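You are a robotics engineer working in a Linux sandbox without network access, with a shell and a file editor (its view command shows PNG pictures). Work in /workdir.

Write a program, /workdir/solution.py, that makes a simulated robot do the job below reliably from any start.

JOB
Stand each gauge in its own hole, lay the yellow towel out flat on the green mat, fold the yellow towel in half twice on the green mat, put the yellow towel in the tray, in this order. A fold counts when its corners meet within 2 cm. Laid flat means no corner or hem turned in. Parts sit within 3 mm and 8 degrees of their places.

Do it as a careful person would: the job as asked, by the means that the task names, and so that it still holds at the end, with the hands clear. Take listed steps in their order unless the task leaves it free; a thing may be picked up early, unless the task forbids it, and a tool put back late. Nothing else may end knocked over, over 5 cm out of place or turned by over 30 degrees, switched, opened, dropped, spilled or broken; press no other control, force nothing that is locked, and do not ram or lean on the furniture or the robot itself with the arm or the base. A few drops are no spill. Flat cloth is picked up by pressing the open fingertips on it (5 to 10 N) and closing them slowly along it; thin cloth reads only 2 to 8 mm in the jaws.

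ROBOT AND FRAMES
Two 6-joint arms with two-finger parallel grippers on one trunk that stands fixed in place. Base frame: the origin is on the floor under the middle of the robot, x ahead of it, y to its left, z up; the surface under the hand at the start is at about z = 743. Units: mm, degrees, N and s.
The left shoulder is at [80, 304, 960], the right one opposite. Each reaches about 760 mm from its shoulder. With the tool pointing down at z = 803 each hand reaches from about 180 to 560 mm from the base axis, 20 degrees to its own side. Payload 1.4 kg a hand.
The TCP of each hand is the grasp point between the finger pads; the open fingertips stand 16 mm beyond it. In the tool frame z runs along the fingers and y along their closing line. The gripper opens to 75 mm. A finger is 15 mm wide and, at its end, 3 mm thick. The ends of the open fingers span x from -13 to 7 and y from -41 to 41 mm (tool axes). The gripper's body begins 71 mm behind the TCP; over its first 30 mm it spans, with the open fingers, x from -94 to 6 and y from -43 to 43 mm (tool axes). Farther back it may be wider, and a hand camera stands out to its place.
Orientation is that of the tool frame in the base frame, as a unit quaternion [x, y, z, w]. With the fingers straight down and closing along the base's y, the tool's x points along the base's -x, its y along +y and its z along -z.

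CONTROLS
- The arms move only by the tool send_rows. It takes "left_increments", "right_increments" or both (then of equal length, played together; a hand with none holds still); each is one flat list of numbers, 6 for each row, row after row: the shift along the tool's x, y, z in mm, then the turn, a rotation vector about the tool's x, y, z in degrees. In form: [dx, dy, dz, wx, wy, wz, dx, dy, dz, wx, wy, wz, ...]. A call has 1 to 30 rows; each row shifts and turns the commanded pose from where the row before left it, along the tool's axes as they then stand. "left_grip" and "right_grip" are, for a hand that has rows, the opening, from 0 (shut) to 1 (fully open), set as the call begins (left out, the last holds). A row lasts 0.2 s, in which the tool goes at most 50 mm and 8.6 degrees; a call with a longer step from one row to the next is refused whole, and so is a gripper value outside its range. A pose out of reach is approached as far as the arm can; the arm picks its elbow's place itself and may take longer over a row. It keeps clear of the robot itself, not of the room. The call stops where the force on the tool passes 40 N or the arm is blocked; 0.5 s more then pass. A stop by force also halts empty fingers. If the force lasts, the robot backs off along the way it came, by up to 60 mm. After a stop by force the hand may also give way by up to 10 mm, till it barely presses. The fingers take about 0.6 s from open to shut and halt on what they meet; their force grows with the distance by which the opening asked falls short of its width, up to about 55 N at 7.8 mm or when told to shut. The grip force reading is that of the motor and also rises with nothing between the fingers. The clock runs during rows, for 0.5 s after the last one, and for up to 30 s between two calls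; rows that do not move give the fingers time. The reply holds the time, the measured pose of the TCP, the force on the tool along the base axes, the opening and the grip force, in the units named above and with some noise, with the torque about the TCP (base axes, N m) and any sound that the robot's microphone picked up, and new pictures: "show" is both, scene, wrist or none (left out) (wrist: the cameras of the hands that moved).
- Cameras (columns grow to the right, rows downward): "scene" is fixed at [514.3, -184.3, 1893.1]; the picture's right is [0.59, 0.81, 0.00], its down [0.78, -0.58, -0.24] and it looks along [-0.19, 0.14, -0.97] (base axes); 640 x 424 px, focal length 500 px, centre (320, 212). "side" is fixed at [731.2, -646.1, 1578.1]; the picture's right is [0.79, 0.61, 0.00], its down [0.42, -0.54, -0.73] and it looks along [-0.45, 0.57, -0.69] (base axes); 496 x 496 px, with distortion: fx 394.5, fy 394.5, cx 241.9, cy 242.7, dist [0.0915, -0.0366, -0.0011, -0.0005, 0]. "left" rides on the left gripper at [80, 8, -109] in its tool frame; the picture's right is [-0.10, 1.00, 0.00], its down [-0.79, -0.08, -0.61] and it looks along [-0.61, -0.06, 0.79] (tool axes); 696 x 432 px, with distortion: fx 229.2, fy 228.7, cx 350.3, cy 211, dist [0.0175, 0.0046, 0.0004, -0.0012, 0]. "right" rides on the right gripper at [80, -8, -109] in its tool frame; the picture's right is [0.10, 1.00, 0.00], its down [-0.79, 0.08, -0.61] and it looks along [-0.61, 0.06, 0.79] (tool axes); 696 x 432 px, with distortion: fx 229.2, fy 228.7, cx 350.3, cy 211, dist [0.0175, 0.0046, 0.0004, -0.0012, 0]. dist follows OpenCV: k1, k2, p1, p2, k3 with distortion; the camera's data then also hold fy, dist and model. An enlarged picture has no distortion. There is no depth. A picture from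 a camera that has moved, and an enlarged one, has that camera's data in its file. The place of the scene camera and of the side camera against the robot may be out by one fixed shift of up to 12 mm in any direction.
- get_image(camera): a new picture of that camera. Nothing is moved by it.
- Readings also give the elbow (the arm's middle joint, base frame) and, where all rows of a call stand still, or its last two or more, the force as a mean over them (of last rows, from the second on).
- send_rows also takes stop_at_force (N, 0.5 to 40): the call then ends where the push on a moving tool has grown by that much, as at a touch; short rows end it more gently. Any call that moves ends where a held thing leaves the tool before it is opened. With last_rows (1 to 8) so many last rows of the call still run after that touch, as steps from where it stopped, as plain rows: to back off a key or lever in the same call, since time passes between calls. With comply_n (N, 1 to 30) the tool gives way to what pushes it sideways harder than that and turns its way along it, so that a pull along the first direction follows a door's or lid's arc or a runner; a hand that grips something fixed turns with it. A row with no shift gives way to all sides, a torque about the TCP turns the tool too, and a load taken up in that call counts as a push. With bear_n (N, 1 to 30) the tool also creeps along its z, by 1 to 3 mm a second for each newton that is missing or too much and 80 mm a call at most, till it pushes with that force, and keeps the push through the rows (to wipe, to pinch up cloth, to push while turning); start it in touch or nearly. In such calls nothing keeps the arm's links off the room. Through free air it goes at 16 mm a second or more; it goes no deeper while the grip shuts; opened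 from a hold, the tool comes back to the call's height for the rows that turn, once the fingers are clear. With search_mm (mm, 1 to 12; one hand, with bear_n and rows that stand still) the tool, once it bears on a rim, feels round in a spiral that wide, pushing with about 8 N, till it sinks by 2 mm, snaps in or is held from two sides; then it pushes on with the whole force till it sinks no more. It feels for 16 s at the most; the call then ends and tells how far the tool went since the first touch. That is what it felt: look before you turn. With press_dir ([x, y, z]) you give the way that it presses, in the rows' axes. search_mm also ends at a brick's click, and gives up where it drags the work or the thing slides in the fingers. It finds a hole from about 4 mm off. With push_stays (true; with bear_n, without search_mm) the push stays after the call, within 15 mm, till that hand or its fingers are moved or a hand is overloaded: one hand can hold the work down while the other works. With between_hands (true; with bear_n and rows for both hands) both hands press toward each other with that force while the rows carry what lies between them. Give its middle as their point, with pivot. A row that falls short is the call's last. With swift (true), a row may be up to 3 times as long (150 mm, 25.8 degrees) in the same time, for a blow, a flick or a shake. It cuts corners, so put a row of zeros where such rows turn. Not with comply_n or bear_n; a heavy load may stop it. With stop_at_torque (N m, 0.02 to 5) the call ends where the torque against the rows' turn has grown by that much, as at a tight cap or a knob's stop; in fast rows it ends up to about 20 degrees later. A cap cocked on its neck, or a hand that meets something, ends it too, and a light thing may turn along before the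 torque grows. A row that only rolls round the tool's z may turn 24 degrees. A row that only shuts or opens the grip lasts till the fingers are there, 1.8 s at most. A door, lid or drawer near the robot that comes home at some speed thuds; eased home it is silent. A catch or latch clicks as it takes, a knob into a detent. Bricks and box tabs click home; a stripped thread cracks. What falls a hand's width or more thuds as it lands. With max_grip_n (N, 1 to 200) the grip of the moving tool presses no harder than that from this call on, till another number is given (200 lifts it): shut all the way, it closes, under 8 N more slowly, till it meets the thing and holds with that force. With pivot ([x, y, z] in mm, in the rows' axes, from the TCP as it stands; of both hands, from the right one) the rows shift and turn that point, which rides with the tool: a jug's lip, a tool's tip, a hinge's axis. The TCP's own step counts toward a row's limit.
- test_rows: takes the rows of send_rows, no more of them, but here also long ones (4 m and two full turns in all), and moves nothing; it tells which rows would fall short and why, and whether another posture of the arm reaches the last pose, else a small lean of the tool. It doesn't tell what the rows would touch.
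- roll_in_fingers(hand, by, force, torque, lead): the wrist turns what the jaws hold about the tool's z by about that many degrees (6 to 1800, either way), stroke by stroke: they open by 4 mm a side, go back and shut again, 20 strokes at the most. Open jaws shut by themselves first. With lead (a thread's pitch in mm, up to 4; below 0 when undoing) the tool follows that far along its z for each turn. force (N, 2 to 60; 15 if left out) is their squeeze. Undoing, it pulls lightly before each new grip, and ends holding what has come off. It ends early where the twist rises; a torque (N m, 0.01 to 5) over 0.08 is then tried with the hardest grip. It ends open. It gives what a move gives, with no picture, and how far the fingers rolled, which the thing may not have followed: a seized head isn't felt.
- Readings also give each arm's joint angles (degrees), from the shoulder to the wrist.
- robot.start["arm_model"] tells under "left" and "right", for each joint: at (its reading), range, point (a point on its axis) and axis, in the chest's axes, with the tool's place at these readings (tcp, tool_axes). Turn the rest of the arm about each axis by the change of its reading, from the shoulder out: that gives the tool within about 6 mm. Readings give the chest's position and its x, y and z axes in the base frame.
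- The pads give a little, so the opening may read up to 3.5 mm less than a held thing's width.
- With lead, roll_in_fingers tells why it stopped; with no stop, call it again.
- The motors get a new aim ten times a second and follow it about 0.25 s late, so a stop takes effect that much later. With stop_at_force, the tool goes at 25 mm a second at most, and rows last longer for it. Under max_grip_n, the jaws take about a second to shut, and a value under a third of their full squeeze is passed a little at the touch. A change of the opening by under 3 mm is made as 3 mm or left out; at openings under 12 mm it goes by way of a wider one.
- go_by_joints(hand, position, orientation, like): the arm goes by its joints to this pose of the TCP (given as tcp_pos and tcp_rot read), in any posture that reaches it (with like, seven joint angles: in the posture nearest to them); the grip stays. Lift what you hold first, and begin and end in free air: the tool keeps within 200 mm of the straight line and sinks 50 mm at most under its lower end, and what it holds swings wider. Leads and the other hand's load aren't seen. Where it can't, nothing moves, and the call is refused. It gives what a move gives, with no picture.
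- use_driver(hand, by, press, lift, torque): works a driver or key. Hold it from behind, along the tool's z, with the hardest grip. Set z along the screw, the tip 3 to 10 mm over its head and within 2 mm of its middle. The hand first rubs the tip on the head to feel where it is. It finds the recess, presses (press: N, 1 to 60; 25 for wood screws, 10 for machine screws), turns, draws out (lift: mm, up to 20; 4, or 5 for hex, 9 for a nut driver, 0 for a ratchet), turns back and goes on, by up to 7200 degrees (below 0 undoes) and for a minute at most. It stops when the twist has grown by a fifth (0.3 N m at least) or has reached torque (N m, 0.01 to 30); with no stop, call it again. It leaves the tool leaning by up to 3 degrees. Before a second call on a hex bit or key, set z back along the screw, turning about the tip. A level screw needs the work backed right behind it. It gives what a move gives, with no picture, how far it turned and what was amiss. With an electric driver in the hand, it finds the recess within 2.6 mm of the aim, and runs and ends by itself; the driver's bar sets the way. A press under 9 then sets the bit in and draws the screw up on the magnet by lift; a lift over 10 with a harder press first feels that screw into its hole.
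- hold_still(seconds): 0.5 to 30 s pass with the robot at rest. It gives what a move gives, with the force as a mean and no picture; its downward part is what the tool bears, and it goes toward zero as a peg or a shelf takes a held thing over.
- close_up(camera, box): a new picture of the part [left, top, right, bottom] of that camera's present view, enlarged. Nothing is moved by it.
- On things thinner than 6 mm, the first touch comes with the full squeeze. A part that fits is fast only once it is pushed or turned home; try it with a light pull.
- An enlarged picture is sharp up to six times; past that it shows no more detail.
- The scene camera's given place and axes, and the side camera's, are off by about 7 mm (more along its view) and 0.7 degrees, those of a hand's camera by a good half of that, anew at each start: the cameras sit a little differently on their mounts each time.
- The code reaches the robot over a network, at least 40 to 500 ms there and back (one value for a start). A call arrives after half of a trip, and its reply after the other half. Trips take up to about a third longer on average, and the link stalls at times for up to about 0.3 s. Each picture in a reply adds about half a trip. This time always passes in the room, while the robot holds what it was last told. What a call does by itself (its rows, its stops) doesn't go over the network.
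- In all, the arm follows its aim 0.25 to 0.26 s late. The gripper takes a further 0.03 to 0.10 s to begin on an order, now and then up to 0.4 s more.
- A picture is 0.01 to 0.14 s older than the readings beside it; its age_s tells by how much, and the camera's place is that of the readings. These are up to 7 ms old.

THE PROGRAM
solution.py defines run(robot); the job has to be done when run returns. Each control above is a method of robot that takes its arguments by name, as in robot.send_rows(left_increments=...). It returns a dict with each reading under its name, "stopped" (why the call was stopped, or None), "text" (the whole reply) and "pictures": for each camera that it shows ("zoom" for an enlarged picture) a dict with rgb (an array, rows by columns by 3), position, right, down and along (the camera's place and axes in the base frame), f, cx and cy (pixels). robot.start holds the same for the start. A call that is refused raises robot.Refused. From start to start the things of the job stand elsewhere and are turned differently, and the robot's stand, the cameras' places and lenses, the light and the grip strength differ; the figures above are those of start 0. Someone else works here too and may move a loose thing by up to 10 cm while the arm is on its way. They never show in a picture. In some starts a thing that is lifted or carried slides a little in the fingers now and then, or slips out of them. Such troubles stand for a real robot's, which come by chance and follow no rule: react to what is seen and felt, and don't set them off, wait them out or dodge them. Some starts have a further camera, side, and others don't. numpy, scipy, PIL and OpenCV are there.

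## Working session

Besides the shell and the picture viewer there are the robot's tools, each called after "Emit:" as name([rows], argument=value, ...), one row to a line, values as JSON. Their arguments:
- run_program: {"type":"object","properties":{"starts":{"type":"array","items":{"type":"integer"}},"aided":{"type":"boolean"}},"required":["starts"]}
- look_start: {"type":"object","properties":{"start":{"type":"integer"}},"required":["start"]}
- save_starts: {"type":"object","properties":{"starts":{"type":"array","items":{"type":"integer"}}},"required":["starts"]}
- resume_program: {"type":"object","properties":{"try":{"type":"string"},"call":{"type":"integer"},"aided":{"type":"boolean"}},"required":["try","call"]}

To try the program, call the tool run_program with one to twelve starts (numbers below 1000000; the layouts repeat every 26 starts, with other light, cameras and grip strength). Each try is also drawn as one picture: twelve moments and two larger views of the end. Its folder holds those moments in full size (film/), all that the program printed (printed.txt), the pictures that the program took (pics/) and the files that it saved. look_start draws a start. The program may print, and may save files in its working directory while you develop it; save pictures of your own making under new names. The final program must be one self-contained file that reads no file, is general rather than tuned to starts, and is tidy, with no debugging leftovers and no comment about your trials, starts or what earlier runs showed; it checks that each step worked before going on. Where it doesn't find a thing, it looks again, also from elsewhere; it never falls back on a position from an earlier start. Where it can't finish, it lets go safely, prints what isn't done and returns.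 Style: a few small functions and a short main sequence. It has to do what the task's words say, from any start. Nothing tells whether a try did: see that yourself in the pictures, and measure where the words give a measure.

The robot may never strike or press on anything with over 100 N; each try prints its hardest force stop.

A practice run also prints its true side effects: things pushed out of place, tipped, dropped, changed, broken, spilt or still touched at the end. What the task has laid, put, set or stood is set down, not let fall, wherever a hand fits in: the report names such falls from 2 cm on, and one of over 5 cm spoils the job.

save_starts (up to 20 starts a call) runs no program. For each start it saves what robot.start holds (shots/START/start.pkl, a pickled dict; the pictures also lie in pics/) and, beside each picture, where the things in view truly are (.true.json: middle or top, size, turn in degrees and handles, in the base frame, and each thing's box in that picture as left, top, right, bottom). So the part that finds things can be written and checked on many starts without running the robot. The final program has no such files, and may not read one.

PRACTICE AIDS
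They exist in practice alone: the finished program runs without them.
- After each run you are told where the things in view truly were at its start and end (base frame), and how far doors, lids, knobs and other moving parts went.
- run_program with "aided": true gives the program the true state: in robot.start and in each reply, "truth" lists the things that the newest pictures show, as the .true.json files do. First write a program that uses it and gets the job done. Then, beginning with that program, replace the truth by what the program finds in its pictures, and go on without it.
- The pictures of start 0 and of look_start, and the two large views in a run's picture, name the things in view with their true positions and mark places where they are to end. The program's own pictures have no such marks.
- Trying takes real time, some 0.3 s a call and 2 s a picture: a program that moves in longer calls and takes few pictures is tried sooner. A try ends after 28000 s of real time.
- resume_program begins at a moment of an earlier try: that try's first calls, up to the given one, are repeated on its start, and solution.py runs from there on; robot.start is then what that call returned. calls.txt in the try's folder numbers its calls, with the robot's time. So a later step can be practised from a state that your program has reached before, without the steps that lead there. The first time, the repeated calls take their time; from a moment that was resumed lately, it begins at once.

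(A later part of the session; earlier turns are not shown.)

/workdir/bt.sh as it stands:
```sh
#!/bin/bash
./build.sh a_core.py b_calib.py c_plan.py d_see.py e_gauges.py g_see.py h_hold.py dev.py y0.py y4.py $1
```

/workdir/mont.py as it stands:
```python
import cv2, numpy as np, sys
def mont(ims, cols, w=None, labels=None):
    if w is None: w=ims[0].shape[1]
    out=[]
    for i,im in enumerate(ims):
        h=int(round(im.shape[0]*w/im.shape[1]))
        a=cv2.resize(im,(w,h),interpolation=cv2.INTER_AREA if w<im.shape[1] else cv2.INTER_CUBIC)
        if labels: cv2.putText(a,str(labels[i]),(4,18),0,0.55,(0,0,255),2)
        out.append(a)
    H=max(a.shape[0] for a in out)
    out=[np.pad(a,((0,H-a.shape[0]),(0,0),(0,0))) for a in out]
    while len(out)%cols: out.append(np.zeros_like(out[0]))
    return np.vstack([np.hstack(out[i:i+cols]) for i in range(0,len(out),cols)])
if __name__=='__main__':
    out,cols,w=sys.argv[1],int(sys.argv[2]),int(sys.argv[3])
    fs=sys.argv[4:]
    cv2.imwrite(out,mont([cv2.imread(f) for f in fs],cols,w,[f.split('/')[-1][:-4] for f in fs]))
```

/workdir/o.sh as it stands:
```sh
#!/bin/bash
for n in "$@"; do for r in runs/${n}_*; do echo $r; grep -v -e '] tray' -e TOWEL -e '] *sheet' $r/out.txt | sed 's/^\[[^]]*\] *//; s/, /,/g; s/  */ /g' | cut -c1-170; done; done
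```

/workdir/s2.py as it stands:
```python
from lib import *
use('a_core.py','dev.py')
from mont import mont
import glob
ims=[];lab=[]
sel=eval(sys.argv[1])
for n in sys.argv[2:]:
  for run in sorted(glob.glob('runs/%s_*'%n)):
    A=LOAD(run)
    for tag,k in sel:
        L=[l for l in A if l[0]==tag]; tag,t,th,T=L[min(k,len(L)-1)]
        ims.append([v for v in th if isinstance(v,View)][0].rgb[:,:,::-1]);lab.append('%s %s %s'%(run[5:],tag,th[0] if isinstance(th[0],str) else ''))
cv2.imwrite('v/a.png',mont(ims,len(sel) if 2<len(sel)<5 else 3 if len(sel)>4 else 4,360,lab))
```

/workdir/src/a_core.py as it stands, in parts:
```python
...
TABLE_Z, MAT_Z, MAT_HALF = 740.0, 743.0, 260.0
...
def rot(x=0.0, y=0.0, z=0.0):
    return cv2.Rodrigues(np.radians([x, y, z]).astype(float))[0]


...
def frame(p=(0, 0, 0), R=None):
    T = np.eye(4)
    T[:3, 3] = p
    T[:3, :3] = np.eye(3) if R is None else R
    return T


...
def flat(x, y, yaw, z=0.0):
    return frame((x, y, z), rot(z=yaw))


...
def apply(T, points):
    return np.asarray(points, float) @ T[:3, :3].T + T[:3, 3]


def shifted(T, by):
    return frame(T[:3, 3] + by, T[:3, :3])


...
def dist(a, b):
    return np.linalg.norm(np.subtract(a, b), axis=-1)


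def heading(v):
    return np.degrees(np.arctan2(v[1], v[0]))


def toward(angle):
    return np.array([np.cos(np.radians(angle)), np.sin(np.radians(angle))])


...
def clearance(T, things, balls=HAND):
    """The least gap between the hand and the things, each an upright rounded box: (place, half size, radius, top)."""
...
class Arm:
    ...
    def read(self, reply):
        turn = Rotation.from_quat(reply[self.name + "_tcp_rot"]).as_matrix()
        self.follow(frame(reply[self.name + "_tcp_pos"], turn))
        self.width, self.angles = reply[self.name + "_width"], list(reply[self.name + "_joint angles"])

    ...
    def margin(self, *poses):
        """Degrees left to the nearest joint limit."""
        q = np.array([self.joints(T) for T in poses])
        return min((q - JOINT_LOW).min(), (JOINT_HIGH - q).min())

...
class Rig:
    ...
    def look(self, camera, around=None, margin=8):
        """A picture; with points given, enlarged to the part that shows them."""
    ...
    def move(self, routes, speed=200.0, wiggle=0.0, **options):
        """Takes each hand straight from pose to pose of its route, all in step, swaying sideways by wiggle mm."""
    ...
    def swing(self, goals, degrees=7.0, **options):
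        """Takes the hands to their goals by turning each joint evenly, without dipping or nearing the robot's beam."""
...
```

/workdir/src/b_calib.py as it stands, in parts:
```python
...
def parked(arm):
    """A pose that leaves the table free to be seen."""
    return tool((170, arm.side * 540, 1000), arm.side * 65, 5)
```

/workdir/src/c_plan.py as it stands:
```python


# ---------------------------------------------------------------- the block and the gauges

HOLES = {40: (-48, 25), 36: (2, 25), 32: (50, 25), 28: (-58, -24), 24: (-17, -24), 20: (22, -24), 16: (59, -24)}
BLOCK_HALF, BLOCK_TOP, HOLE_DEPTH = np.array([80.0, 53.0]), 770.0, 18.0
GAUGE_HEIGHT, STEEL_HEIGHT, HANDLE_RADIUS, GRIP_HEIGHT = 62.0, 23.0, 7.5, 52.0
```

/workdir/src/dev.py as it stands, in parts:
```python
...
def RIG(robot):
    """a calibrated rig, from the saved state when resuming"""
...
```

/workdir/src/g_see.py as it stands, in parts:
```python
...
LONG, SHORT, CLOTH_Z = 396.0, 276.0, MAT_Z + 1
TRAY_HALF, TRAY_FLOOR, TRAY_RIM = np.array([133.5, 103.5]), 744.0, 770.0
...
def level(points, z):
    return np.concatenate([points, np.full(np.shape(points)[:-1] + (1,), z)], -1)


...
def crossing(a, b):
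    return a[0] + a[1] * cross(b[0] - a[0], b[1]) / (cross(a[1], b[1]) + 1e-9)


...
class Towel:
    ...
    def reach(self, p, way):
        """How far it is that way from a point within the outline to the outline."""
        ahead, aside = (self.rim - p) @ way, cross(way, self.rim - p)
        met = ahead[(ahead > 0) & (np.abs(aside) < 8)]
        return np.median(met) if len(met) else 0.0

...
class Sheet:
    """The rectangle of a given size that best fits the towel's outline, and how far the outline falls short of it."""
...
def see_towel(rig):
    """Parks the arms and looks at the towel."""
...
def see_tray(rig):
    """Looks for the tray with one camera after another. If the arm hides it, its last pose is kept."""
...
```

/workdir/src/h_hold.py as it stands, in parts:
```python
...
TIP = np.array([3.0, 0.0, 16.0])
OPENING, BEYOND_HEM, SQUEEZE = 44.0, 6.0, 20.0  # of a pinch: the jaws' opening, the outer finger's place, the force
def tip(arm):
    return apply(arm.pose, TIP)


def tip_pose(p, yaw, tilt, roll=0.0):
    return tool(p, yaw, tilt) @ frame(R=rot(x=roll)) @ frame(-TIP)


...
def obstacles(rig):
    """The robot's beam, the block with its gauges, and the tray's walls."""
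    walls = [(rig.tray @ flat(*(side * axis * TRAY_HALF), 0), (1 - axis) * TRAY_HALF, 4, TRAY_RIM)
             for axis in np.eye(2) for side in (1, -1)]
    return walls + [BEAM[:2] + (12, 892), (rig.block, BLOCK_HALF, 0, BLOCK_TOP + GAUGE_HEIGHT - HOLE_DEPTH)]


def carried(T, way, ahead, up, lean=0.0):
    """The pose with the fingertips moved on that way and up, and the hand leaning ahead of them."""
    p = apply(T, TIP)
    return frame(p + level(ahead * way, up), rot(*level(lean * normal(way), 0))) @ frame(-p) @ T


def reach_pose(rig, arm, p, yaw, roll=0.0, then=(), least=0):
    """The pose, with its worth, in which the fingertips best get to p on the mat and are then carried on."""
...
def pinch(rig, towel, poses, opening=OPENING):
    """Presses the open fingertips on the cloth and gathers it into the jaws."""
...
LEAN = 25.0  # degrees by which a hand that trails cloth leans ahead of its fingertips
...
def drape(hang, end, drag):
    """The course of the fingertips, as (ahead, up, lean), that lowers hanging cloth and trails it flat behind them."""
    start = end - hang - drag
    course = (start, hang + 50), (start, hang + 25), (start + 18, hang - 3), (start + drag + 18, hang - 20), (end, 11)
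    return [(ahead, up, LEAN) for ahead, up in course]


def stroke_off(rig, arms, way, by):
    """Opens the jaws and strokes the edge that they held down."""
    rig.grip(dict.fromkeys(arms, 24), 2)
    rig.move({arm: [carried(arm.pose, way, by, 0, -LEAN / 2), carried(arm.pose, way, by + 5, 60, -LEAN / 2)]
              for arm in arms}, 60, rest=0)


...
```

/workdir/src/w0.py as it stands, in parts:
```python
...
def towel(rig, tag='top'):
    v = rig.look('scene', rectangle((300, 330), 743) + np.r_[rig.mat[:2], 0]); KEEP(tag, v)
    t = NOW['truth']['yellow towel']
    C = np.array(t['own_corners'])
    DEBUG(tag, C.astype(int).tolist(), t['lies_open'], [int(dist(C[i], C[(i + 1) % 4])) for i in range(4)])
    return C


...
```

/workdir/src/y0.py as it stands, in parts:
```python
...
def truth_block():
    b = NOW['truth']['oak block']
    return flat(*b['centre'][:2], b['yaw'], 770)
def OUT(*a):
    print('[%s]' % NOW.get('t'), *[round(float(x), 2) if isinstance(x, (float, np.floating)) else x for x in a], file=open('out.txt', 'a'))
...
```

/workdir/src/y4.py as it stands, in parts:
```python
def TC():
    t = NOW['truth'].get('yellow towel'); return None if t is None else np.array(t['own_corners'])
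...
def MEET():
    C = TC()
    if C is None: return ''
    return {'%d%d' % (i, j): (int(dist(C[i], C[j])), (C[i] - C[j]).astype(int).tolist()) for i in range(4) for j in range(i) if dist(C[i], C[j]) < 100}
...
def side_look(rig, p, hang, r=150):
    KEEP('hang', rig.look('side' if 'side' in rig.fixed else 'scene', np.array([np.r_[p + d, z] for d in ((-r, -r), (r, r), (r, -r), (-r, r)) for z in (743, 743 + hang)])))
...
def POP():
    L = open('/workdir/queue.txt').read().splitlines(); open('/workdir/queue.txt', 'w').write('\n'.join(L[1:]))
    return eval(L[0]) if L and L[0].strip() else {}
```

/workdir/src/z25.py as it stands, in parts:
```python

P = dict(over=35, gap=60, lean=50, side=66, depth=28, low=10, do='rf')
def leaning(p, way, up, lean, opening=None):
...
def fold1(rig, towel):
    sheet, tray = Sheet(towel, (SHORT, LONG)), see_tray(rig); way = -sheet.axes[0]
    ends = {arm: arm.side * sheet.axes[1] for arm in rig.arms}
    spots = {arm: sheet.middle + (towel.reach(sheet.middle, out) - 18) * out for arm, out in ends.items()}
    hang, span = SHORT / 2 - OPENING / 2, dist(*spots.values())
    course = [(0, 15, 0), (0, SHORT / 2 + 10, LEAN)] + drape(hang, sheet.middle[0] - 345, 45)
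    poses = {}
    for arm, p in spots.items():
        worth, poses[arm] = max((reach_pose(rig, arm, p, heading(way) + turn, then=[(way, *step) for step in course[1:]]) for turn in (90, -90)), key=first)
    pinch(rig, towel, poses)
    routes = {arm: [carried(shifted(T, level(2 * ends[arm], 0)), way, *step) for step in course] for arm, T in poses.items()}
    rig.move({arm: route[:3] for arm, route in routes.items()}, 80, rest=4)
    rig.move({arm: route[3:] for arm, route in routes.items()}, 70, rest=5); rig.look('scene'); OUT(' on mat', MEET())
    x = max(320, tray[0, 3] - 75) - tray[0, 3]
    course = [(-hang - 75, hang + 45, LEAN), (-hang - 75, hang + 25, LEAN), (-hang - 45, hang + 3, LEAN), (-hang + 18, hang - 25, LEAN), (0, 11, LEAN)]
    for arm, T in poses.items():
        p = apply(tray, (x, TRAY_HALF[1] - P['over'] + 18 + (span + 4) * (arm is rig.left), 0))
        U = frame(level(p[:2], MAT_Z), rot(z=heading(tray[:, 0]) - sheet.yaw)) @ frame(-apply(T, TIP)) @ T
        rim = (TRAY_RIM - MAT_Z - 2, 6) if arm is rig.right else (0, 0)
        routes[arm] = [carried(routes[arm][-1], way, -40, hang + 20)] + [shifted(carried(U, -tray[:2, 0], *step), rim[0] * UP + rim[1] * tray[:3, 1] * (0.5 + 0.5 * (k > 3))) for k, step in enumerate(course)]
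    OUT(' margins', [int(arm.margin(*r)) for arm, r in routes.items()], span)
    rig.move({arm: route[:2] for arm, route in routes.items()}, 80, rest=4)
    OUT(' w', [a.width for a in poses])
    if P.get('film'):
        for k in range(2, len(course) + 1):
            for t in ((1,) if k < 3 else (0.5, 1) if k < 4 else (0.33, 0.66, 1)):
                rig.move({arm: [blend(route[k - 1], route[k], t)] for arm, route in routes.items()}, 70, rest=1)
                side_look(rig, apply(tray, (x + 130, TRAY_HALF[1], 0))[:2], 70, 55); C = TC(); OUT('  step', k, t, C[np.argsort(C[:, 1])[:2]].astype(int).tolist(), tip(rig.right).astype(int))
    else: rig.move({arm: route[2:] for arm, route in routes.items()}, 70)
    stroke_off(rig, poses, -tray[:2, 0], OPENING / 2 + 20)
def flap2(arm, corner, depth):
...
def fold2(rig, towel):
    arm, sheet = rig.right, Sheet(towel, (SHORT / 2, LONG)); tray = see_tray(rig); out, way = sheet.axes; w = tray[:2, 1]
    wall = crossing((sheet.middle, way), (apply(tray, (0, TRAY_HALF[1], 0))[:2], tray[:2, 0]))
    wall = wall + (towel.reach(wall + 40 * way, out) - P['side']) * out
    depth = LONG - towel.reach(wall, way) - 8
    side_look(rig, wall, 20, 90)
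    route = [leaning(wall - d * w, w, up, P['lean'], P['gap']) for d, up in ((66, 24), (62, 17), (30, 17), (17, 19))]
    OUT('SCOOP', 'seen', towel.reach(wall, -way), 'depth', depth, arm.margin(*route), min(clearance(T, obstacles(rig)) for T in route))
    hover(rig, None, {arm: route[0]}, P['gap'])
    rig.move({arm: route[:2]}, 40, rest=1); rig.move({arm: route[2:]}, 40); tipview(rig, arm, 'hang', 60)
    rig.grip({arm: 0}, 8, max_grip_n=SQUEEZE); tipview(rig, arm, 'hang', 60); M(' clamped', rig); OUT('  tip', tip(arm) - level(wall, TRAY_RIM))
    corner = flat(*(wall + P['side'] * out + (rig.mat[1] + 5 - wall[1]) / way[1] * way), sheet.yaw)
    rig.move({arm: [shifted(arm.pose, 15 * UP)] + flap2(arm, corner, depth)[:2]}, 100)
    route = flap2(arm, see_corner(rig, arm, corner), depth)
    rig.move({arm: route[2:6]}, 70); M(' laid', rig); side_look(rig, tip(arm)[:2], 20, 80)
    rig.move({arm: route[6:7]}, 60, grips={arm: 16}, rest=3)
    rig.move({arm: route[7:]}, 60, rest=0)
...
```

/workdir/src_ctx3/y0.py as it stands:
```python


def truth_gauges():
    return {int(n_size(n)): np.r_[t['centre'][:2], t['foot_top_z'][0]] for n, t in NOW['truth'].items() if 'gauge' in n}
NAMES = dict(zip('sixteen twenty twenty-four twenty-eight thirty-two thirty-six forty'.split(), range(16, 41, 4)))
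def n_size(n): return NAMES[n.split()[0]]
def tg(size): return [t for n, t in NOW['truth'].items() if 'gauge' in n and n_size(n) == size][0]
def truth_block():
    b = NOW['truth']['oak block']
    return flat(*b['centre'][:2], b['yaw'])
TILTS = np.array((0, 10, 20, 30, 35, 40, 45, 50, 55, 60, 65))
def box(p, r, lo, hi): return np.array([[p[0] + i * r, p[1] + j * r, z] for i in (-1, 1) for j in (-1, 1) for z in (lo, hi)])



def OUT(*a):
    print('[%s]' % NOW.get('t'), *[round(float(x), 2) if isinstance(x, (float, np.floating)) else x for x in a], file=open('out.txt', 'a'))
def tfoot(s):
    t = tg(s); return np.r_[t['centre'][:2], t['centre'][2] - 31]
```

Emit:
resume_program(try="054_start8", call=80, aided=true)

```text
start 8: the program ran to its end; ended at 228 s after 43 calls; force stops 0; side effects: none; picture: runs/106_start8/film.png
truly, at the start (base frame, mm): oak block middle [532.0, 297.0, 755.0], turned -72.0 degrees; sixteen millimetre gauge middle [416.0, 358.0, 771.0], turned -154.0 degrees; twenty millimetre gauge middle [356.0, 326.0, 771.0], turned -8.0 degrees; twenty-four millimetre gauge middle [359.0, 259.0, 771.0], turned -20.0 degrees; twenty-eight millimetre gauge middle [295.0, 363.0, 771.0], turned 137.0 degrees; thirty-two millimetre gauge middle [416.0, 302.0, 771.0], turned 71.0 degrees; thirty-six millimetre gauge middle [380.0, 416.0, 771.0], turned 33.0 degrees; forty millimetre gauge middle [601.0, 451.0, 771.0], turned -25.0 degrees; yellow towel middle [364.0, -148.0, 764.0], its own corners [[345.0, -200.0, 744.0], [413.0, -244.0, 757.0], [444.0, -191.0, 744.0], [337.0, 3.0, 744.0]], 27% lying open; green mat top [505.0, -50.0, 743.0], turned -90.0 degrees; tray top [420.0, -435.0, 744.0], turned -90.0 degrees
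truly, at the end (base frame, mm): oak block middle [532.0, 297.0, 755.0], turned -72.0 degrees; sixteen millimetre gauge middle [416.0, 358.0, 771.0], turned -154.0 degrees; twenty millimetre gauge middle [356.0, 326.0, 771.0], turned -8.0 degrees; twenty-four millimetre gauge middle [359.0, 259.0, 771.0], turned -20.0 degrees; twenty-eight millimetre gauge middle [295.0, 363.0, 771.0], turned 137.0 degrees; thirty-two millimetre gauge middle [416.0, 302.0, 771.0], turned 71.0 degrees; thirty-six millimetre gauge middle [380.0, 416.0, 771.0], turned 33.0 degrees; forty millimetre gauge middle [601.0, 451.0, 771.0], turned -25.0 degrees; yellow towel middle [395.0, -159.0, 749.0], its own corners [[430.0, -345.0, 770.0], [454.0, -340.0, 774.0], [457.0, 32.0, 756.0], [456.0, 30.0, 753.0]], 49% lying open; green mat top [505.0, -50.0, 743.0], turned -90.0 degrees; tray top [420.0, -435.0, 744.0], turned -90.0 degrees; tray middle [420.0, -435.0, 755.0], turned -90.0 degrees
real 145 cpu 2
```

```bash
cd /workdir; ./o.sh 106; python3 s2.py "[('hang',k) for k in range(9)]" 106
```

```text
runs/106_start8
{'film': 1,'do': 'r'}
NOW {}
pinch left 2.5 [-2.8 1. ] [-1.1 0.4 -2.2] tilt 0
pinch right 2.5 [-0.2 -0. ] [-0.1 0.4 -1.6] tilt 0
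on mat {'10': (5,[3,5,0]),'32': (3,[-2,-1,-3])}
margins [21,17] 364.8
w [2.5,2.5]
step 2 1 [[535,-368,789],[547,-361,797]] [ 531 -346 906]
step 3 0.5 [[521,-365,779],[535,-358,787]] [ 518 -342 897]
step 3 1 [[522,-362,768],[527,-357,776]] [ 501 -344 886]
step 4 0.33 [[514,-358,763],[528,-352,772]] [ 481 -344 877]
step 4 0.66 [[501,-358,763],[521,-349,770]] [ 459 -343 868]
step 4 1 [[490,-356,762],[509,-349,768]] [ 438 -344 859]
step 5 0.33 [[470,-349,760],[492,-344,761]] [ 404 -343 832]
step 5 0.66 [[455,-343,764],[477,-338,770]] [ 372 -341 806]
step 5 1 [[432,-345,766],[455,-340,770]] [ 341 -341 780]
END max 378 [[-26,-376,26],[-2,-371,30],[0,1,12],[0,-1,9]] [456 31] 23.6
```

View /workdir/v/a.png

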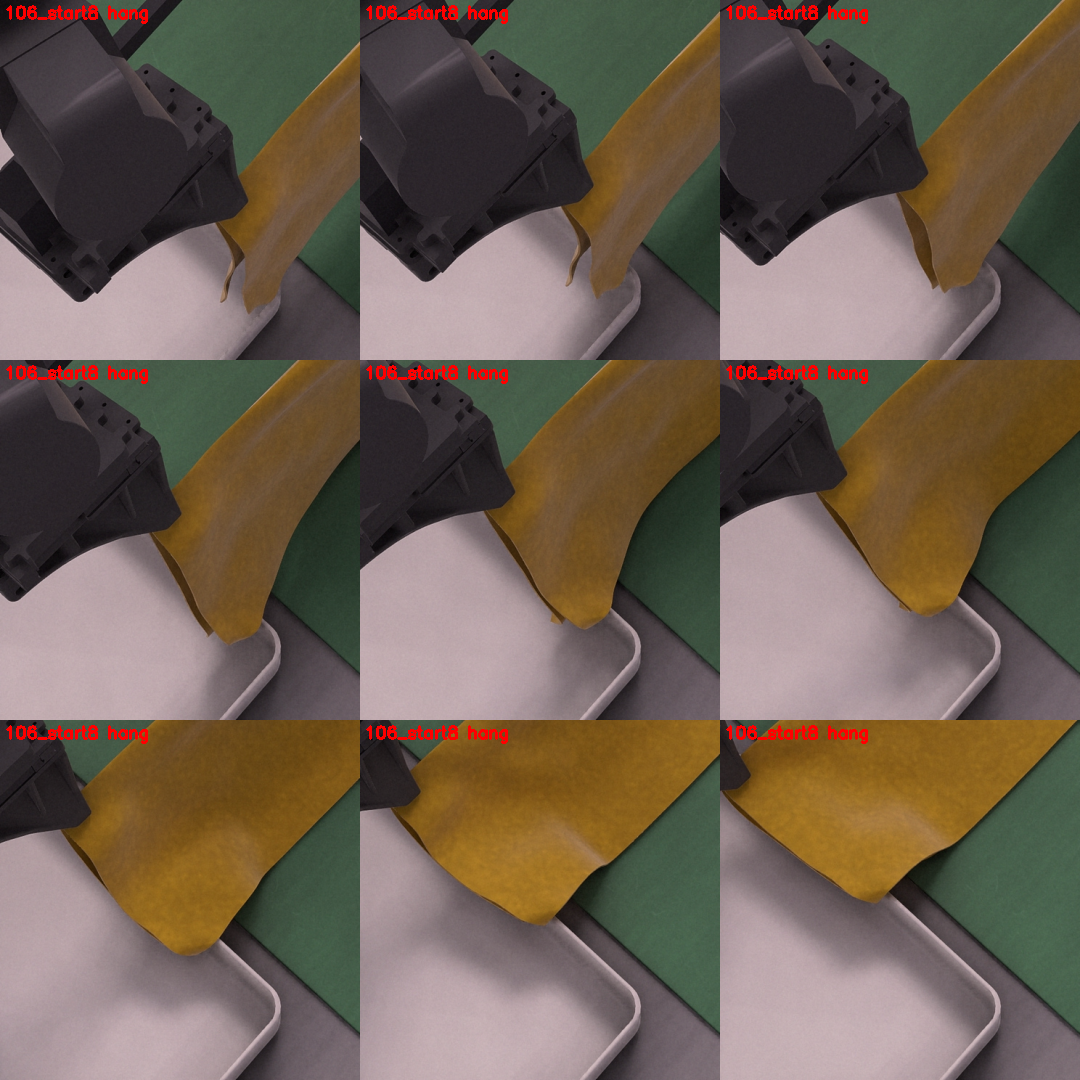

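```bash
cd /workdir; python3 - <<'E'
s=open('src/z25.py').read()
a=s.index("    course = [(-hang - 75"); b=s.index("    OUT(' margins'")
s=s[:a]+'''    course = [(-hang - 55, hang + 60, 0), (-hang - 55, hang + 42, 0), (-hang - 20, hang + 5, 0), (-hang + 25, hang - 25, 0), (-25, 35, 0), (0, 11, P['pull'] * 0.3), (0, 11, P['pull'])]
    for arm, T in poses.items():
        p = apply(tray, (x, TRAY_HALF[1] - P['over'] - P['pull'] + 18 + (span - 2) * (arm is rig.left), 0))
        U = frame(level(p[:2], MAT_Z), rot(z=heading(tray[:, 0]) - sheet.yaw)) @ frame(-apply(T, TIP)) @ T
        least = TRAY_RIM - MAT_Z + 9 if arm is rig.right else 0
        routes[arm] = [carried(routes[arm][-1], way, -40, hang + 30)] + [shifted(carried(U, -tray[:2, 0], ahead, max(up, least), LEAN), aside * tray[:3, 1]) for ahead, up, aside in course]
'''+s[b:]
s=s.replace("P = dict(over=35,","P = dict(pull=50, over=35,")
s=s.replace("((1,) if k < 3 else (0.5, 1) if k < 4 else (0.33, 0.66, 1))","((1,) if k in (2, 3, 6) else (0.5, 1))")
s=s.replace("(x + 130, TRAY_HALF[1], 0))[:2], 70, 55)","(x + 130, TRAY_HALF[1] - 20, 0))[:2], 70, 65)")
s=s.replace("depth = LONG - towel.reach(wall, way) - 8","depth = LONG - towel.reach(wall, way) - 18")
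open('src/z25.py','w').write(s)
E
./bt.sh z25.py; echo "dict(film=1,do='rf')" > queue.txt
```

```text
(no output)
```

Emit:
resume_program(try="054_start8", call=80, aided=true)

```text
start 8: the program ran to its end; ended at 268 s after 66 calls; force stops 0; side effects: none; picture: runs/107_start8/film.png
truly, at the start (base frame, mm): oak block middle [532.0, 297.0, 755.0], turned -72.0 degrees; sixteen millimetre gauge middle [416.0, 358.0, 771.0], turned -154.0 degrees; twenty millimetre gauge middle [356.0, 326.0, 771.0], turned -8.0 degrees; twenty-four millimetre gauge middle [359.0, 259.0, 771.0], turned -20.0 degrees; twenty-eight millimetre gauge middle [295.0, 363.0, 771.0], turned 137.0 degrees; thirty-two millimetre gauge middle [416.0, 302.0, 771.0], turned 71.0 degrees; thirty-six millimetre gauge middle [380.0, 416.0, 771.0], turned 33.0 degrees; forty millimetre gauge middle [601.0, 451.0, 771.0], turned -25.0 degrees; yellow towel middle [364.0, -148.0, 764.0], its own corners [[345.0, -200.0, 744.0], [413.0, -244.0, 757.0], [444.0, -191.0, 744.0], [337.0, 3.0, 744.0]], 27% lying open; green mat top [505.0, -50.0, 743.0], turned -90.0 degrees; tray top [420.0, -435.0, 744.0], turned -90.0 degrees
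truly, at the end (base frame, mm): oak block middle [532.0, 297.0, 755.0], turned -72.0 degrees; sixteen millimetre gauge middle [416.0, 358.0, 771.0], turned -154.0 degrees; twenty millimetre gauge middle [356.0, 326.0, 771.0], turned -8.0 degrees; twenty-four millimetre gauge middle [359.0, 259.0, 771.0], turned -20.0 degrees; twenty-eight millimetre gauge middle [295.0, 363.0, 771.0], turned 137.0 degrees; thirty-two millimetre gauge middle [416.0, 302.0, 771.0], turned 71.0 degrees; thirty-six millimetre gauge middle [380.0, 416.0, 771.0], turned 33.0 degrees; forty millimetre gauge middle [601.0, 451.0, 771.0], turned -25.0 degrees; yellow towel middle [390.0, -168.0, 749.0], its own corners [[424.0, -345.0, 773.0], [449.0, -340.0, 771.0], [455.0, 19.0, 756.0], [456.0, 17.0, 754.0]], 48% lying open; green mat top [505.0, -50.0, 743.0], turned -90.0 degrees; tray top [420.0, -435.0, 744.0], turned -90.0 degrees; tray middle [420.0, -435.0, 755.0], turned -90.0 degrees
real 226 cpu 3
```

```bash
cd /workdir; ./o.sh 107; python3 s2.py "[('hang',k) for k in (1,3,5,6,8,9,10,11)]+[('towel',2)]" 107
```

```text
runs/107_start8
{'film': 1,'do': 'rf'}
NOW {}
pinch left 2.5 [-1.2 0.6] [ 1.1 -0. -2.4] tilt 0
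pinch right 2.5 [-1.6 0.5] [ 0.2 2. -1.4] tilt 0
on mat {'10': (8,[-2,8,2]),'32': (3,[0,1,-3])}
margins [-18,17] 364.8
astray right [-21.6 23.5 91.5 41.1 9.9 -72.4] [0.5 0.6 0.2 2.9 2.8 0.4]
w [2.5,2.5]
astray left [-46.9 63.7 25. 69.6 18.2 -45.1] [-0.2 -1.7 7.8 -2.3 0.2 -0. ]
step 2 1 [[517,-410,781],[528,-402,791]] [ 510 -394 899]
step 3 1 [[459,-393,748],[496,-380,758]] [ 475 -397 862]
step 4 0.5 [[451,-389,745],[490,-374,749]] [ 454 -397 848]
step 4 1 [[449,-388,745],[488,-371,745]] [ 431 -396 834]
step 5 0.5 [[437,-384,745],[485,-372,745]] [ 398 -397 805]
step 5 1 [[473,-387,745],[434,-386,745]] [ 365 -397 779]
step 6 1 [[421,-380,745],[451,-378,745]] [ 339 -382 778]
step 7 0.5 [[419,-361,745],[448,-359,750]] [ 340 -365 778]
step 7 1 [[422,-351,755],[449,-349,760]] [ 341 -348 779]
NOW {'10': (27,[27,0,6]),'32': (3,[0,-2,-3])}
SCOOP seen 37.06 depth 19.54 7.37 4.92
clamped max 366 [[-32,-364,29],[-7,-359,27],[0,1,12],[0,-1,9]] [456 19] 0.0
tip [-0.4 4.9 14.5]
lean (35,15)
corner [-0.3 70.5] -0.93 [456.8 24.2]
corner [-103.7 50.1] -266.41 [353.4 3.8]
corner [ -4.6 -157.4] -81.3 [ 452.5 -203.7]
corner [ -83.6 -172.2] -174.83 [ 373.5 -218.5]
lean (35,15)
laid max 366 [[-32,-364,29],[-7,-359,27],[0,1,12],[0,-1,9]] [456 19] 0.0
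END max 365 [[-31,-363,29],[-6,-358,27],[0,1,12],[0,-1,10]] [455 18] 16.1
```

View /workdir/v/a.png

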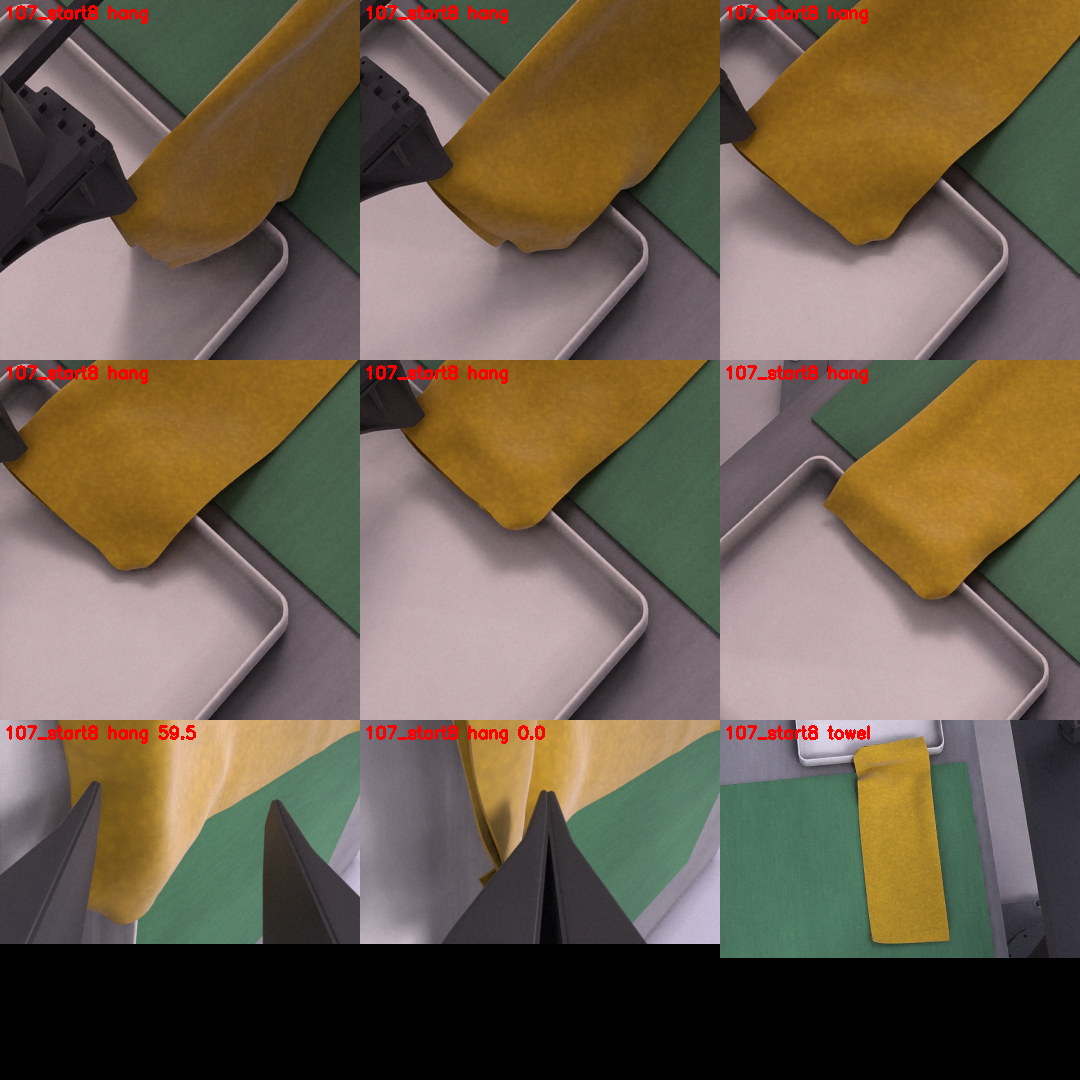

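```bash
cd /workdir; cat > src/z26.py <<'E'

P = dict(opening=70, lean=45, out=1.0, high=1.0, film=1)
def M(tag, rig):
    rig.look('scene'); C = TC()
    if 'm' not in P: P['m'] = np.argsort(-C[:, 1])[:2]
    m = C[P['m']].mean(0)
    OUT(tag, 'max', int(dist(C[:, None], C).max()), (C - m * (1, 1, 0) - (0, 0, 744)).astype(int).tolist(), m[:2].astype(int), rig.right.width)
def folds(rig, towel):
    sheet = Sheet(towel, (SHORT, LONG)); way = -sheet.axes[0]; O = P['opening']
    ends = {arm: arm.side * sheet.axes[1] for arm in rig.arms}
    spots = {arm: sheet.middle + (towel.reach(sheet.middle, out) - 18) * out for arm, out in ends.items()}
    hang, span = SHORT / 2 - O / 2, dist(*spots.values())
    course = [(0, 15, 0), (0, SHORT / 2 + 10, LEAN)] + drape(hang, sheet.middle[0] - 365, 45)
    poses = {}
    for arm, p in spots.items():
        worth, poses[arm] = reach_pose(rig, arm, p, heading(way) + 90, then=[(way, *step) for step in course[1:]]); OUT(arm.name, worth)
    pinch(rig, towel, poses, O)
    shift = (0, rig.mat[1] - MAT_HALF + 25 - spots[rig.right][1], 0)
    routes = {arm: [shifted(carried(shifted(T, level(2 * ends[arm], 0)), way, *step), np.multiply(shift, k > 1)) for k, step in enumerate(course)] for arm, T in poses.items()}
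    rig.move({arm: route[:3] for arm, route in routes.items()}, 80, rest=4)
    rig.move({arm: route[3:] for arm, route in routes.items()}, 70, rest=5); rig.look('scene'); OUT(' on mat', MEET())
    stroke_off(rig, [rig.left], way, O / 2 + 20); rig.swing({rig.left: parked(rig.left)}); M('before', rig)
    arm = rig.right; S = flat(*apply(routes[arm][-1], TIP)[:2], sheet.yaw, MAT_Z); o, h, L = P['out'], P['high'], P['lean']
    path = [(10, 7, 60, 20, 40), (20, 82, 125, 60, L), (25, 180, 150, 90, L), (40, 272, 125, 130, L), (40, 327, 70, 165, L), (15, 354, 30, 180, L), (0, 360, 14, 180, L)]
    route = [S @ frame((o * x, y * span / 360, 14 + (z - 14) * h), rot(y=-lean) @ rot(z=spin)) @ tip_pose((0, 0, 0), -90, 0) for x, y, z, spin, lean in path]
    OUT(' margins', [int(arm.margin(T)) for T in route], [int(clearance(T, obstacles(rig))) for T in route])
    for T in route if P['film'] else [None]:
        rig.move({arm: [T] if P['film'] else route}, 70, rest=1)
        side_look(rig, tip(arm)[:2] + (30, 0), 100, 110); M('  step', rig)
    stroke_off(rig, [arm], way, O / 2 + 20)
def main(robot):
    q = POP(); P.update(q); OUT(q); rig = RIG(robot); rig.block = truth_block(); rig.tray = None
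    see_tray(rig)
    folds(rig, see_towel(rig))
    see_towel(rig); M('END', rig)
E
./bt.sh z26.py; echo "dict()" > queue.txt
```

```text
(no output)
```

Emit:
resume_program(try="054_start8", call=80, aided=true)

```text
start 8: the program ran to its end; ended at 247 s after 49 calls; force stops 0; side effects: none; picture: runs/108_start8/film.png
truly, at the start (base frame, mm): oak block middle [532.0, 297.0, 755.0], turned -72.0 degrees; sixteen millimetre gauge middle [416.0, 358.0, 771.0], turned -154.0 degrees; twenty millimetre gauge middle [356.0, 326.0, 771.0], turned -8.0 degrees; twenty-four millimetre gauge middle [359.0, 259.0, 771.0], turned -20.0 degrees; twenty-eight millimetre gauge middle [295.0, 363.0, 771.0], turned 137.0 degrees; thirty-two millimetre gauge middle [416.0, 302.0, 771.0], turned 71.0 degrees; thirty-six millimetre gauge middle [380.0, 416.0, 771.0], turned 33.0 degrees; forty millimetre gauge middle [601.0, 451.0, 771.0], turned -25.0 degrees; yellow towel middle [364.0, -148.0, 764.0], its own corners [[345.0, -200.0, 744.0], [413.0, -244.0, 757.0], [444.0, -191.0, 744.0], [337.0, 3.0, 744.0]], 27% lying open; green mat top [505.0, -50.0, 743.0], turned -90.0 degrees; tray top [420.0, -435.0, 744.0], turned -90.0 degrees
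truly, at the end (base frame, mm): oak block middle [532.0, 297.0, 755.0], turned -72.0 degrees; sixteen millimetre gauge middle [416.0, 358.0, 771.0], turned -154.0 degrees; twenty millimetre gauge middle [356.0, 326.0, 771.0], turned -8.0 degrees; twenty-four millimetre gauge middle [359.0, 259.0, 771.0], turned -20.0 degrees; twenty-eight millimetre gauge middle [295.0, 363.0, 771.0], turned 137.0 degrees; thirty-two millimetre gauge middle [416.0, 302.0, 771.0], turned 71.0 degrees; thirty-six millimetre gauge middle [380.0, 416.0, 771.0], turned 33.0 degrees; forty millimetre gauge middle [601.0, 451.0, 771.0], turned -25.0 degrees; yellow towel middle [398.0, -9.0, 752.0], its own corners [[466.0, 81.0, 747.0], [405.0, -35.0, 753.0], [445.0, 94.0, 749.0], [455.0, 86.0, 748.0]], 23% lying open; green mat top [505.0, -50.0, 743.0], turned -90.0 degrees; tray top [420.0, -435.0, 744.0], turned -90.0 degrees; tray middle [420.0, -435.0, 755.0], turned -90.0 degrees
real 202 cpu 2
```

```bash
cd /workdir; ./o.sh 108; python3 s2.py "[('hang',k) for k in (0,1,2,3,4,5,6)]+[('towel',1)]" 108
```

```text
runs/108_start8
{}
left 6.0
right 6.0
pinch left 13.0 [-1.8 0.2] [-2.1 -0.3 -2.6] tilt 0
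pinch right 3.1 [-1.6 -0.6] [-0.4 -0.1 -0.8] tilt 0
on mat {'10': (17,[4,17,0]),'32': (20,[8,-18,-4])}
before max 397 [[26,-387,0],[30,-370,0],[-5,8,20],[5,-8,15]] [442 87] 3.1
margins [11,22,42,53,49,47,46] [37,65,63,81,76,28,12]
step max 397 [[7,-388,0],[-9,-370,4],[-4,9,20],[4,-9,15]] [442 81] 3.1
step max 349 [[-8,-340,46],[-19,-321,80],[-4,9,20],[4,-9,14]] [443 80] 3.1
step max 192 [[26,-169,85],[-43,-146,41],[-4,9,20],[4,-9,14]] [443 80] 3.1
step max 129 [[5,-55,38],[-38,-116,11],[-4,9,20],[4,-9,14]] [443 80] 3.1
step max 131 [[30,-27,0],[-36,-118,4],[-4,9,20],[4,-9,14]] [443 80] 3.1
step max 136 [[26,-19,0],[-43,-126,5],[-4,4,8],[4,-4,8]] [450 88] 3.1
step max 134 [[14,-7,3],[-46,-124,9],[-4,3,4],[4,-3,3]] [451 89] 3.1
END max 135 [[16,-9,3],[-45,-125,9],[-5,4,5],[5,-4,4]] [450 90] 24.2
```

View /workdir/v/a.png

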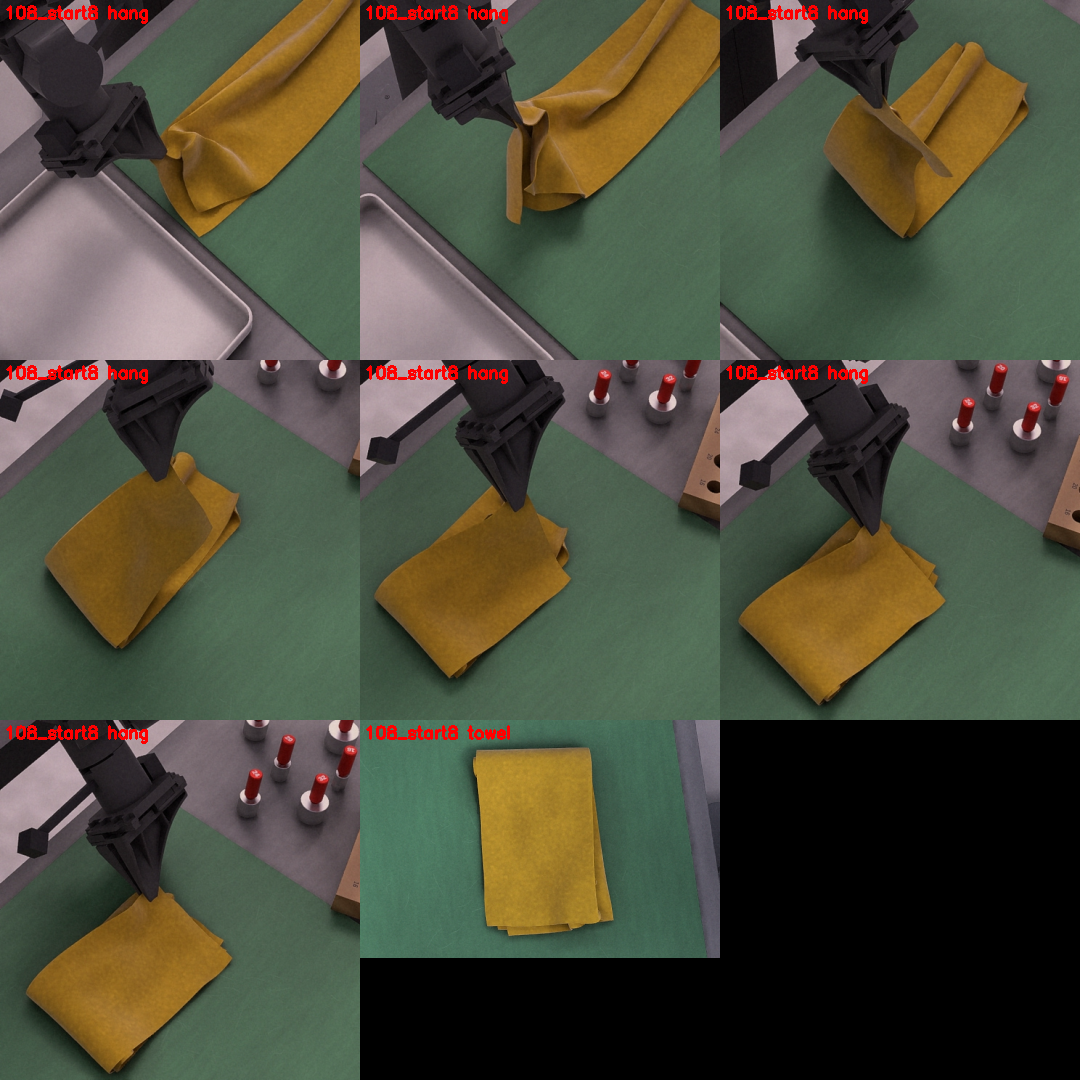

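```bash
cd /workdir; python3 - <<'E'
s=open('src/z25.py').read()
a=s.index("    x = max(320"); b=s.index("    OUT(' margins'")
s=s[:a]+'''    yaw = heading(tray[:, 0]) + P['yaw']; u, v = toward(yaw), toward(yaw + 90)
    x = max(280, rig.mat[0] - MAT_HALF + 25) + span * np.sin(np.radians(yaw)) + 50 - tray[0, 3]
    hold = apply(tray, (x, TRAY_HALF[1], 0))[:2] - (P['over'] - 18) * v - (hang - SHORT / 4) * u
    course = drape(hang, 0, P['drag'])
    course = course[:-1] + [(-30, 36, LEAN)] + course[-1:]
    for arm, T in poses.items():
        U = frame(level(hold + (span + 2) * (arm is rig.left) * v, MAT_Z), rot(z=yaw - sheet.yaw)) @ frame(-apply(T, TIP)) @ T
        least = TRAY_RIM - MAT_Z + 9 if arm is rig.right else 0
        routes[arm] = [carried(routes[arm][-1], way, -40, hang + 30)] + [carried(U, -u, ahead, max(up, least), LEAN) for ahead, up, _ in course]
'''+s[b:]
s=s.replace("P = dict(pull=50, over=35,","P = dict(yaw=20, drag=60, over=32,")
s=s.replace("((1,) if k in (2, 3, 6) else (0.5, 1))","((1,) if k in (2, 3) else (0.5, 1))")
s=s.replace("(x + 130, TRAY_HALF[1] - 20, 0))[:2], 70, 65)","(x + 70, TRAY_HALF[1], 0))[:2], 70, 75)")
s=s.replace("stroke_off(rig, poses, -tray[:2, 0], OPENING / 2 + 20)","stroke_off(rig, poses, -u, OPENING / 2 + 20)")
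s=s.replace("w = tray[:2, 1]\n","w = way\n")
s=s.replace("""    wall = wall + (towel.reach(wall + 40 * way, out) - P['side']) * out
""","""    wall = crossing((wall + (towel.reach(wall + 60 * way, out) - P['side']) * out, way), (apply(tray, (0, TRAY_HALF[1], 0))[:2], tray[:2, 0]))
""")
s=s.replace("((66, 24), (62, 17), (30, 17), (17, 19))","((70, 24), (62, 10), (30, 10), (19, 17))")
open('src/z25.py','w').write(s)
E
./bt.sh z25.py; echo "dict(film=1,do='rf')" > queue.txt
```

```text
(no output)
```

Emit:
resume_program(try="054_start8", call=80, aided=true)

```text
start 8: the program ran to its end; ended at 275 s after 64 calls; force stops 0; side effects: none; picture: runs/109_start8/film.png
truly, at the start (base frame, mm): oak block middle [532.0, 297.0, 755.0], turned -72.0 degrees; sixteen millimetre gauge middle [416.0, 358.0, 771.0], turned -154.0 degrees; twenty millimetre gauge middle [356.0, 326.0, 771.0], turned -8.0 degrees; twenty-four millimetre gauge middle [359.0, 259.0, 771.0], turned -20.0 degrees; twenty-eight millimetre gauge middle [295.0, 363.0, 771.0], turned 137.0 degrees; thirty-two millimetre gauge middle [416.0, 302.0, 771.0], turned 71.0 degrees; thirty-six millimetre gauge middle [380.0, 416.0, 771.0], turned 33.0 degrees; forty millimetre gauge middle [601.0, 451.0, 771.0], turned -25.0 degrees; yellow towel middle [364.0, -148.0, 764.0], its own corners [[345.0, -200.0, 744.0], [413.0, -244.0, 757.0], [444.0, -191.0, 744.0], [337.0, 3.0, 744.0]], 27% lying open; green mat top [505.0, -50.0, 743.0], turned -90.0 degrees; tray top [420.0, -435.0, 744.0], turned -90.0 degrees
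truly, at the end (base frame, mm): oak block middle [532.0, 297.0, 755.0], turned -72.0 degrees; sixteen millimetre gauge middle [416.0, 358.0, 771.0], turned -154.0 degrees; twenty millimetre gauge middle [356.0, 326.0, 771.0], turned -8.0 degrees; twenty-four millimetre gauge middle [359.0, 259.0, 771.0], turned -20.0 degrees; twenty-eight millimetre gauge middle [295.0, 363.0, 771.0], turned 137.0 degrees; thirty-two millimetre gauge middle [416.0, 302.0, 771.0], turned 71.0 degrees; thirty-six millimetre gauge middle [380.0, 416.0, 771.0], turned 33.0 degrees; forty millimetre gauge middle [601.0, 451.0, 771.0], turned -25.0 degrees; yellow towel middle [405.0, -166.0, 749.0], its own corners [[525.0, -310.0, 776.0], [521.0, -309.0, 776.0], [399.0, 33.0, 756.0], [399.0, 30.0, 752.0]], 48% lying open; green mat top [505.0, -50.0, 743.0], turned -90.0 degrees; tray top [412.0, -415.0, 744.0], turned -90.0 degrees; tray middle [412.0, -415.0, 755.0], turned -90.0 degrees
real 202 cpu 3
```

```bash
cd /workdir; ./o.sh 109; python3 s2.py "[('hang',k) for k in (1,3,5,7,8,9,10,11)]+[('towel',2)]" 109
```

```text
runs/109_start8
{'film': 1,'do': 'rf'}
NOW {}
pinch left 2.5 [-1.9 0.6] [ 1. -0.3 -2.6] tilt 0
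pinch right 2.8 [2.3 0.5] [-1.5 3.1 -1.1] tilt 0
on mat {'10': (7,[3,7,0]),'32': (4,[-2,-2,-3])}
margins [26,17] 364.8
w [2.5,2.5]
step 2 1 [[586,-313,762],[589,-303,771]] [ 581 -300 881]
step 3 1 [[582,-312,744],[580,-297,748]] [ 565 -303 854]
step 4 0.5 [[582,-313,744],[580,-298,745]] [ 535 -315 847]
step 4 1 [[574,-314,744],[574,-307,744]] [ 508 -325 837]
step 5 0.5 [[567,-315,744],[567,-309,744]] [ 475 -337 808]
step 5 1 [[552,-322,747],[549,-316,748]] [ 441 -348 777]
step 6 0.5 [[542,-325,758],[537,-322,758]] [ 429 -355 779]
step 6 1 [[530,-327,766],[525,-324,765]] [ 414 -359 779]
NOW {'10': (5,[-5,3,-1]),'32': (4,[-1,-3,-3])}
SCOOP seen 31.82 depth 8.59 -58.05 2.26
astray right [-21.2 87.1 -29.6 116.3 36.6 50.8] [ -1.2 -6.2 56. -30.3 1.9 -0.7]
astray right [-20.6 90.5 -24.3 112.6 37. 50.1] [ -2.1 -7.8 50.2 -24.3 6.3 -1.2]
astray right [-16.9 89.6 -0.6 111.2 39.2 46.4] [ -2.9 -8.5 29.1 -23.8 3.4 -1.6]
clamped max 365 [[125,-341,32],[121,-340,32],[0,1,12],[0,-1,9]] [399 31] 0.0
tip [ 38. -21.2 -27.4]
lean (50,15)
corner [-22.2 63.4] 19.6 [402.5 39.8]
lean (40,15)
laid max 365 [[125,-341,32],[121,-340,32],[0,1,12],[0,-1,9]] [399 31] 0.0
END max 365 [[126,-341,32],[122,-340,32],[0,1,12],[0,-1,8]] [399 31] 16.1
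```

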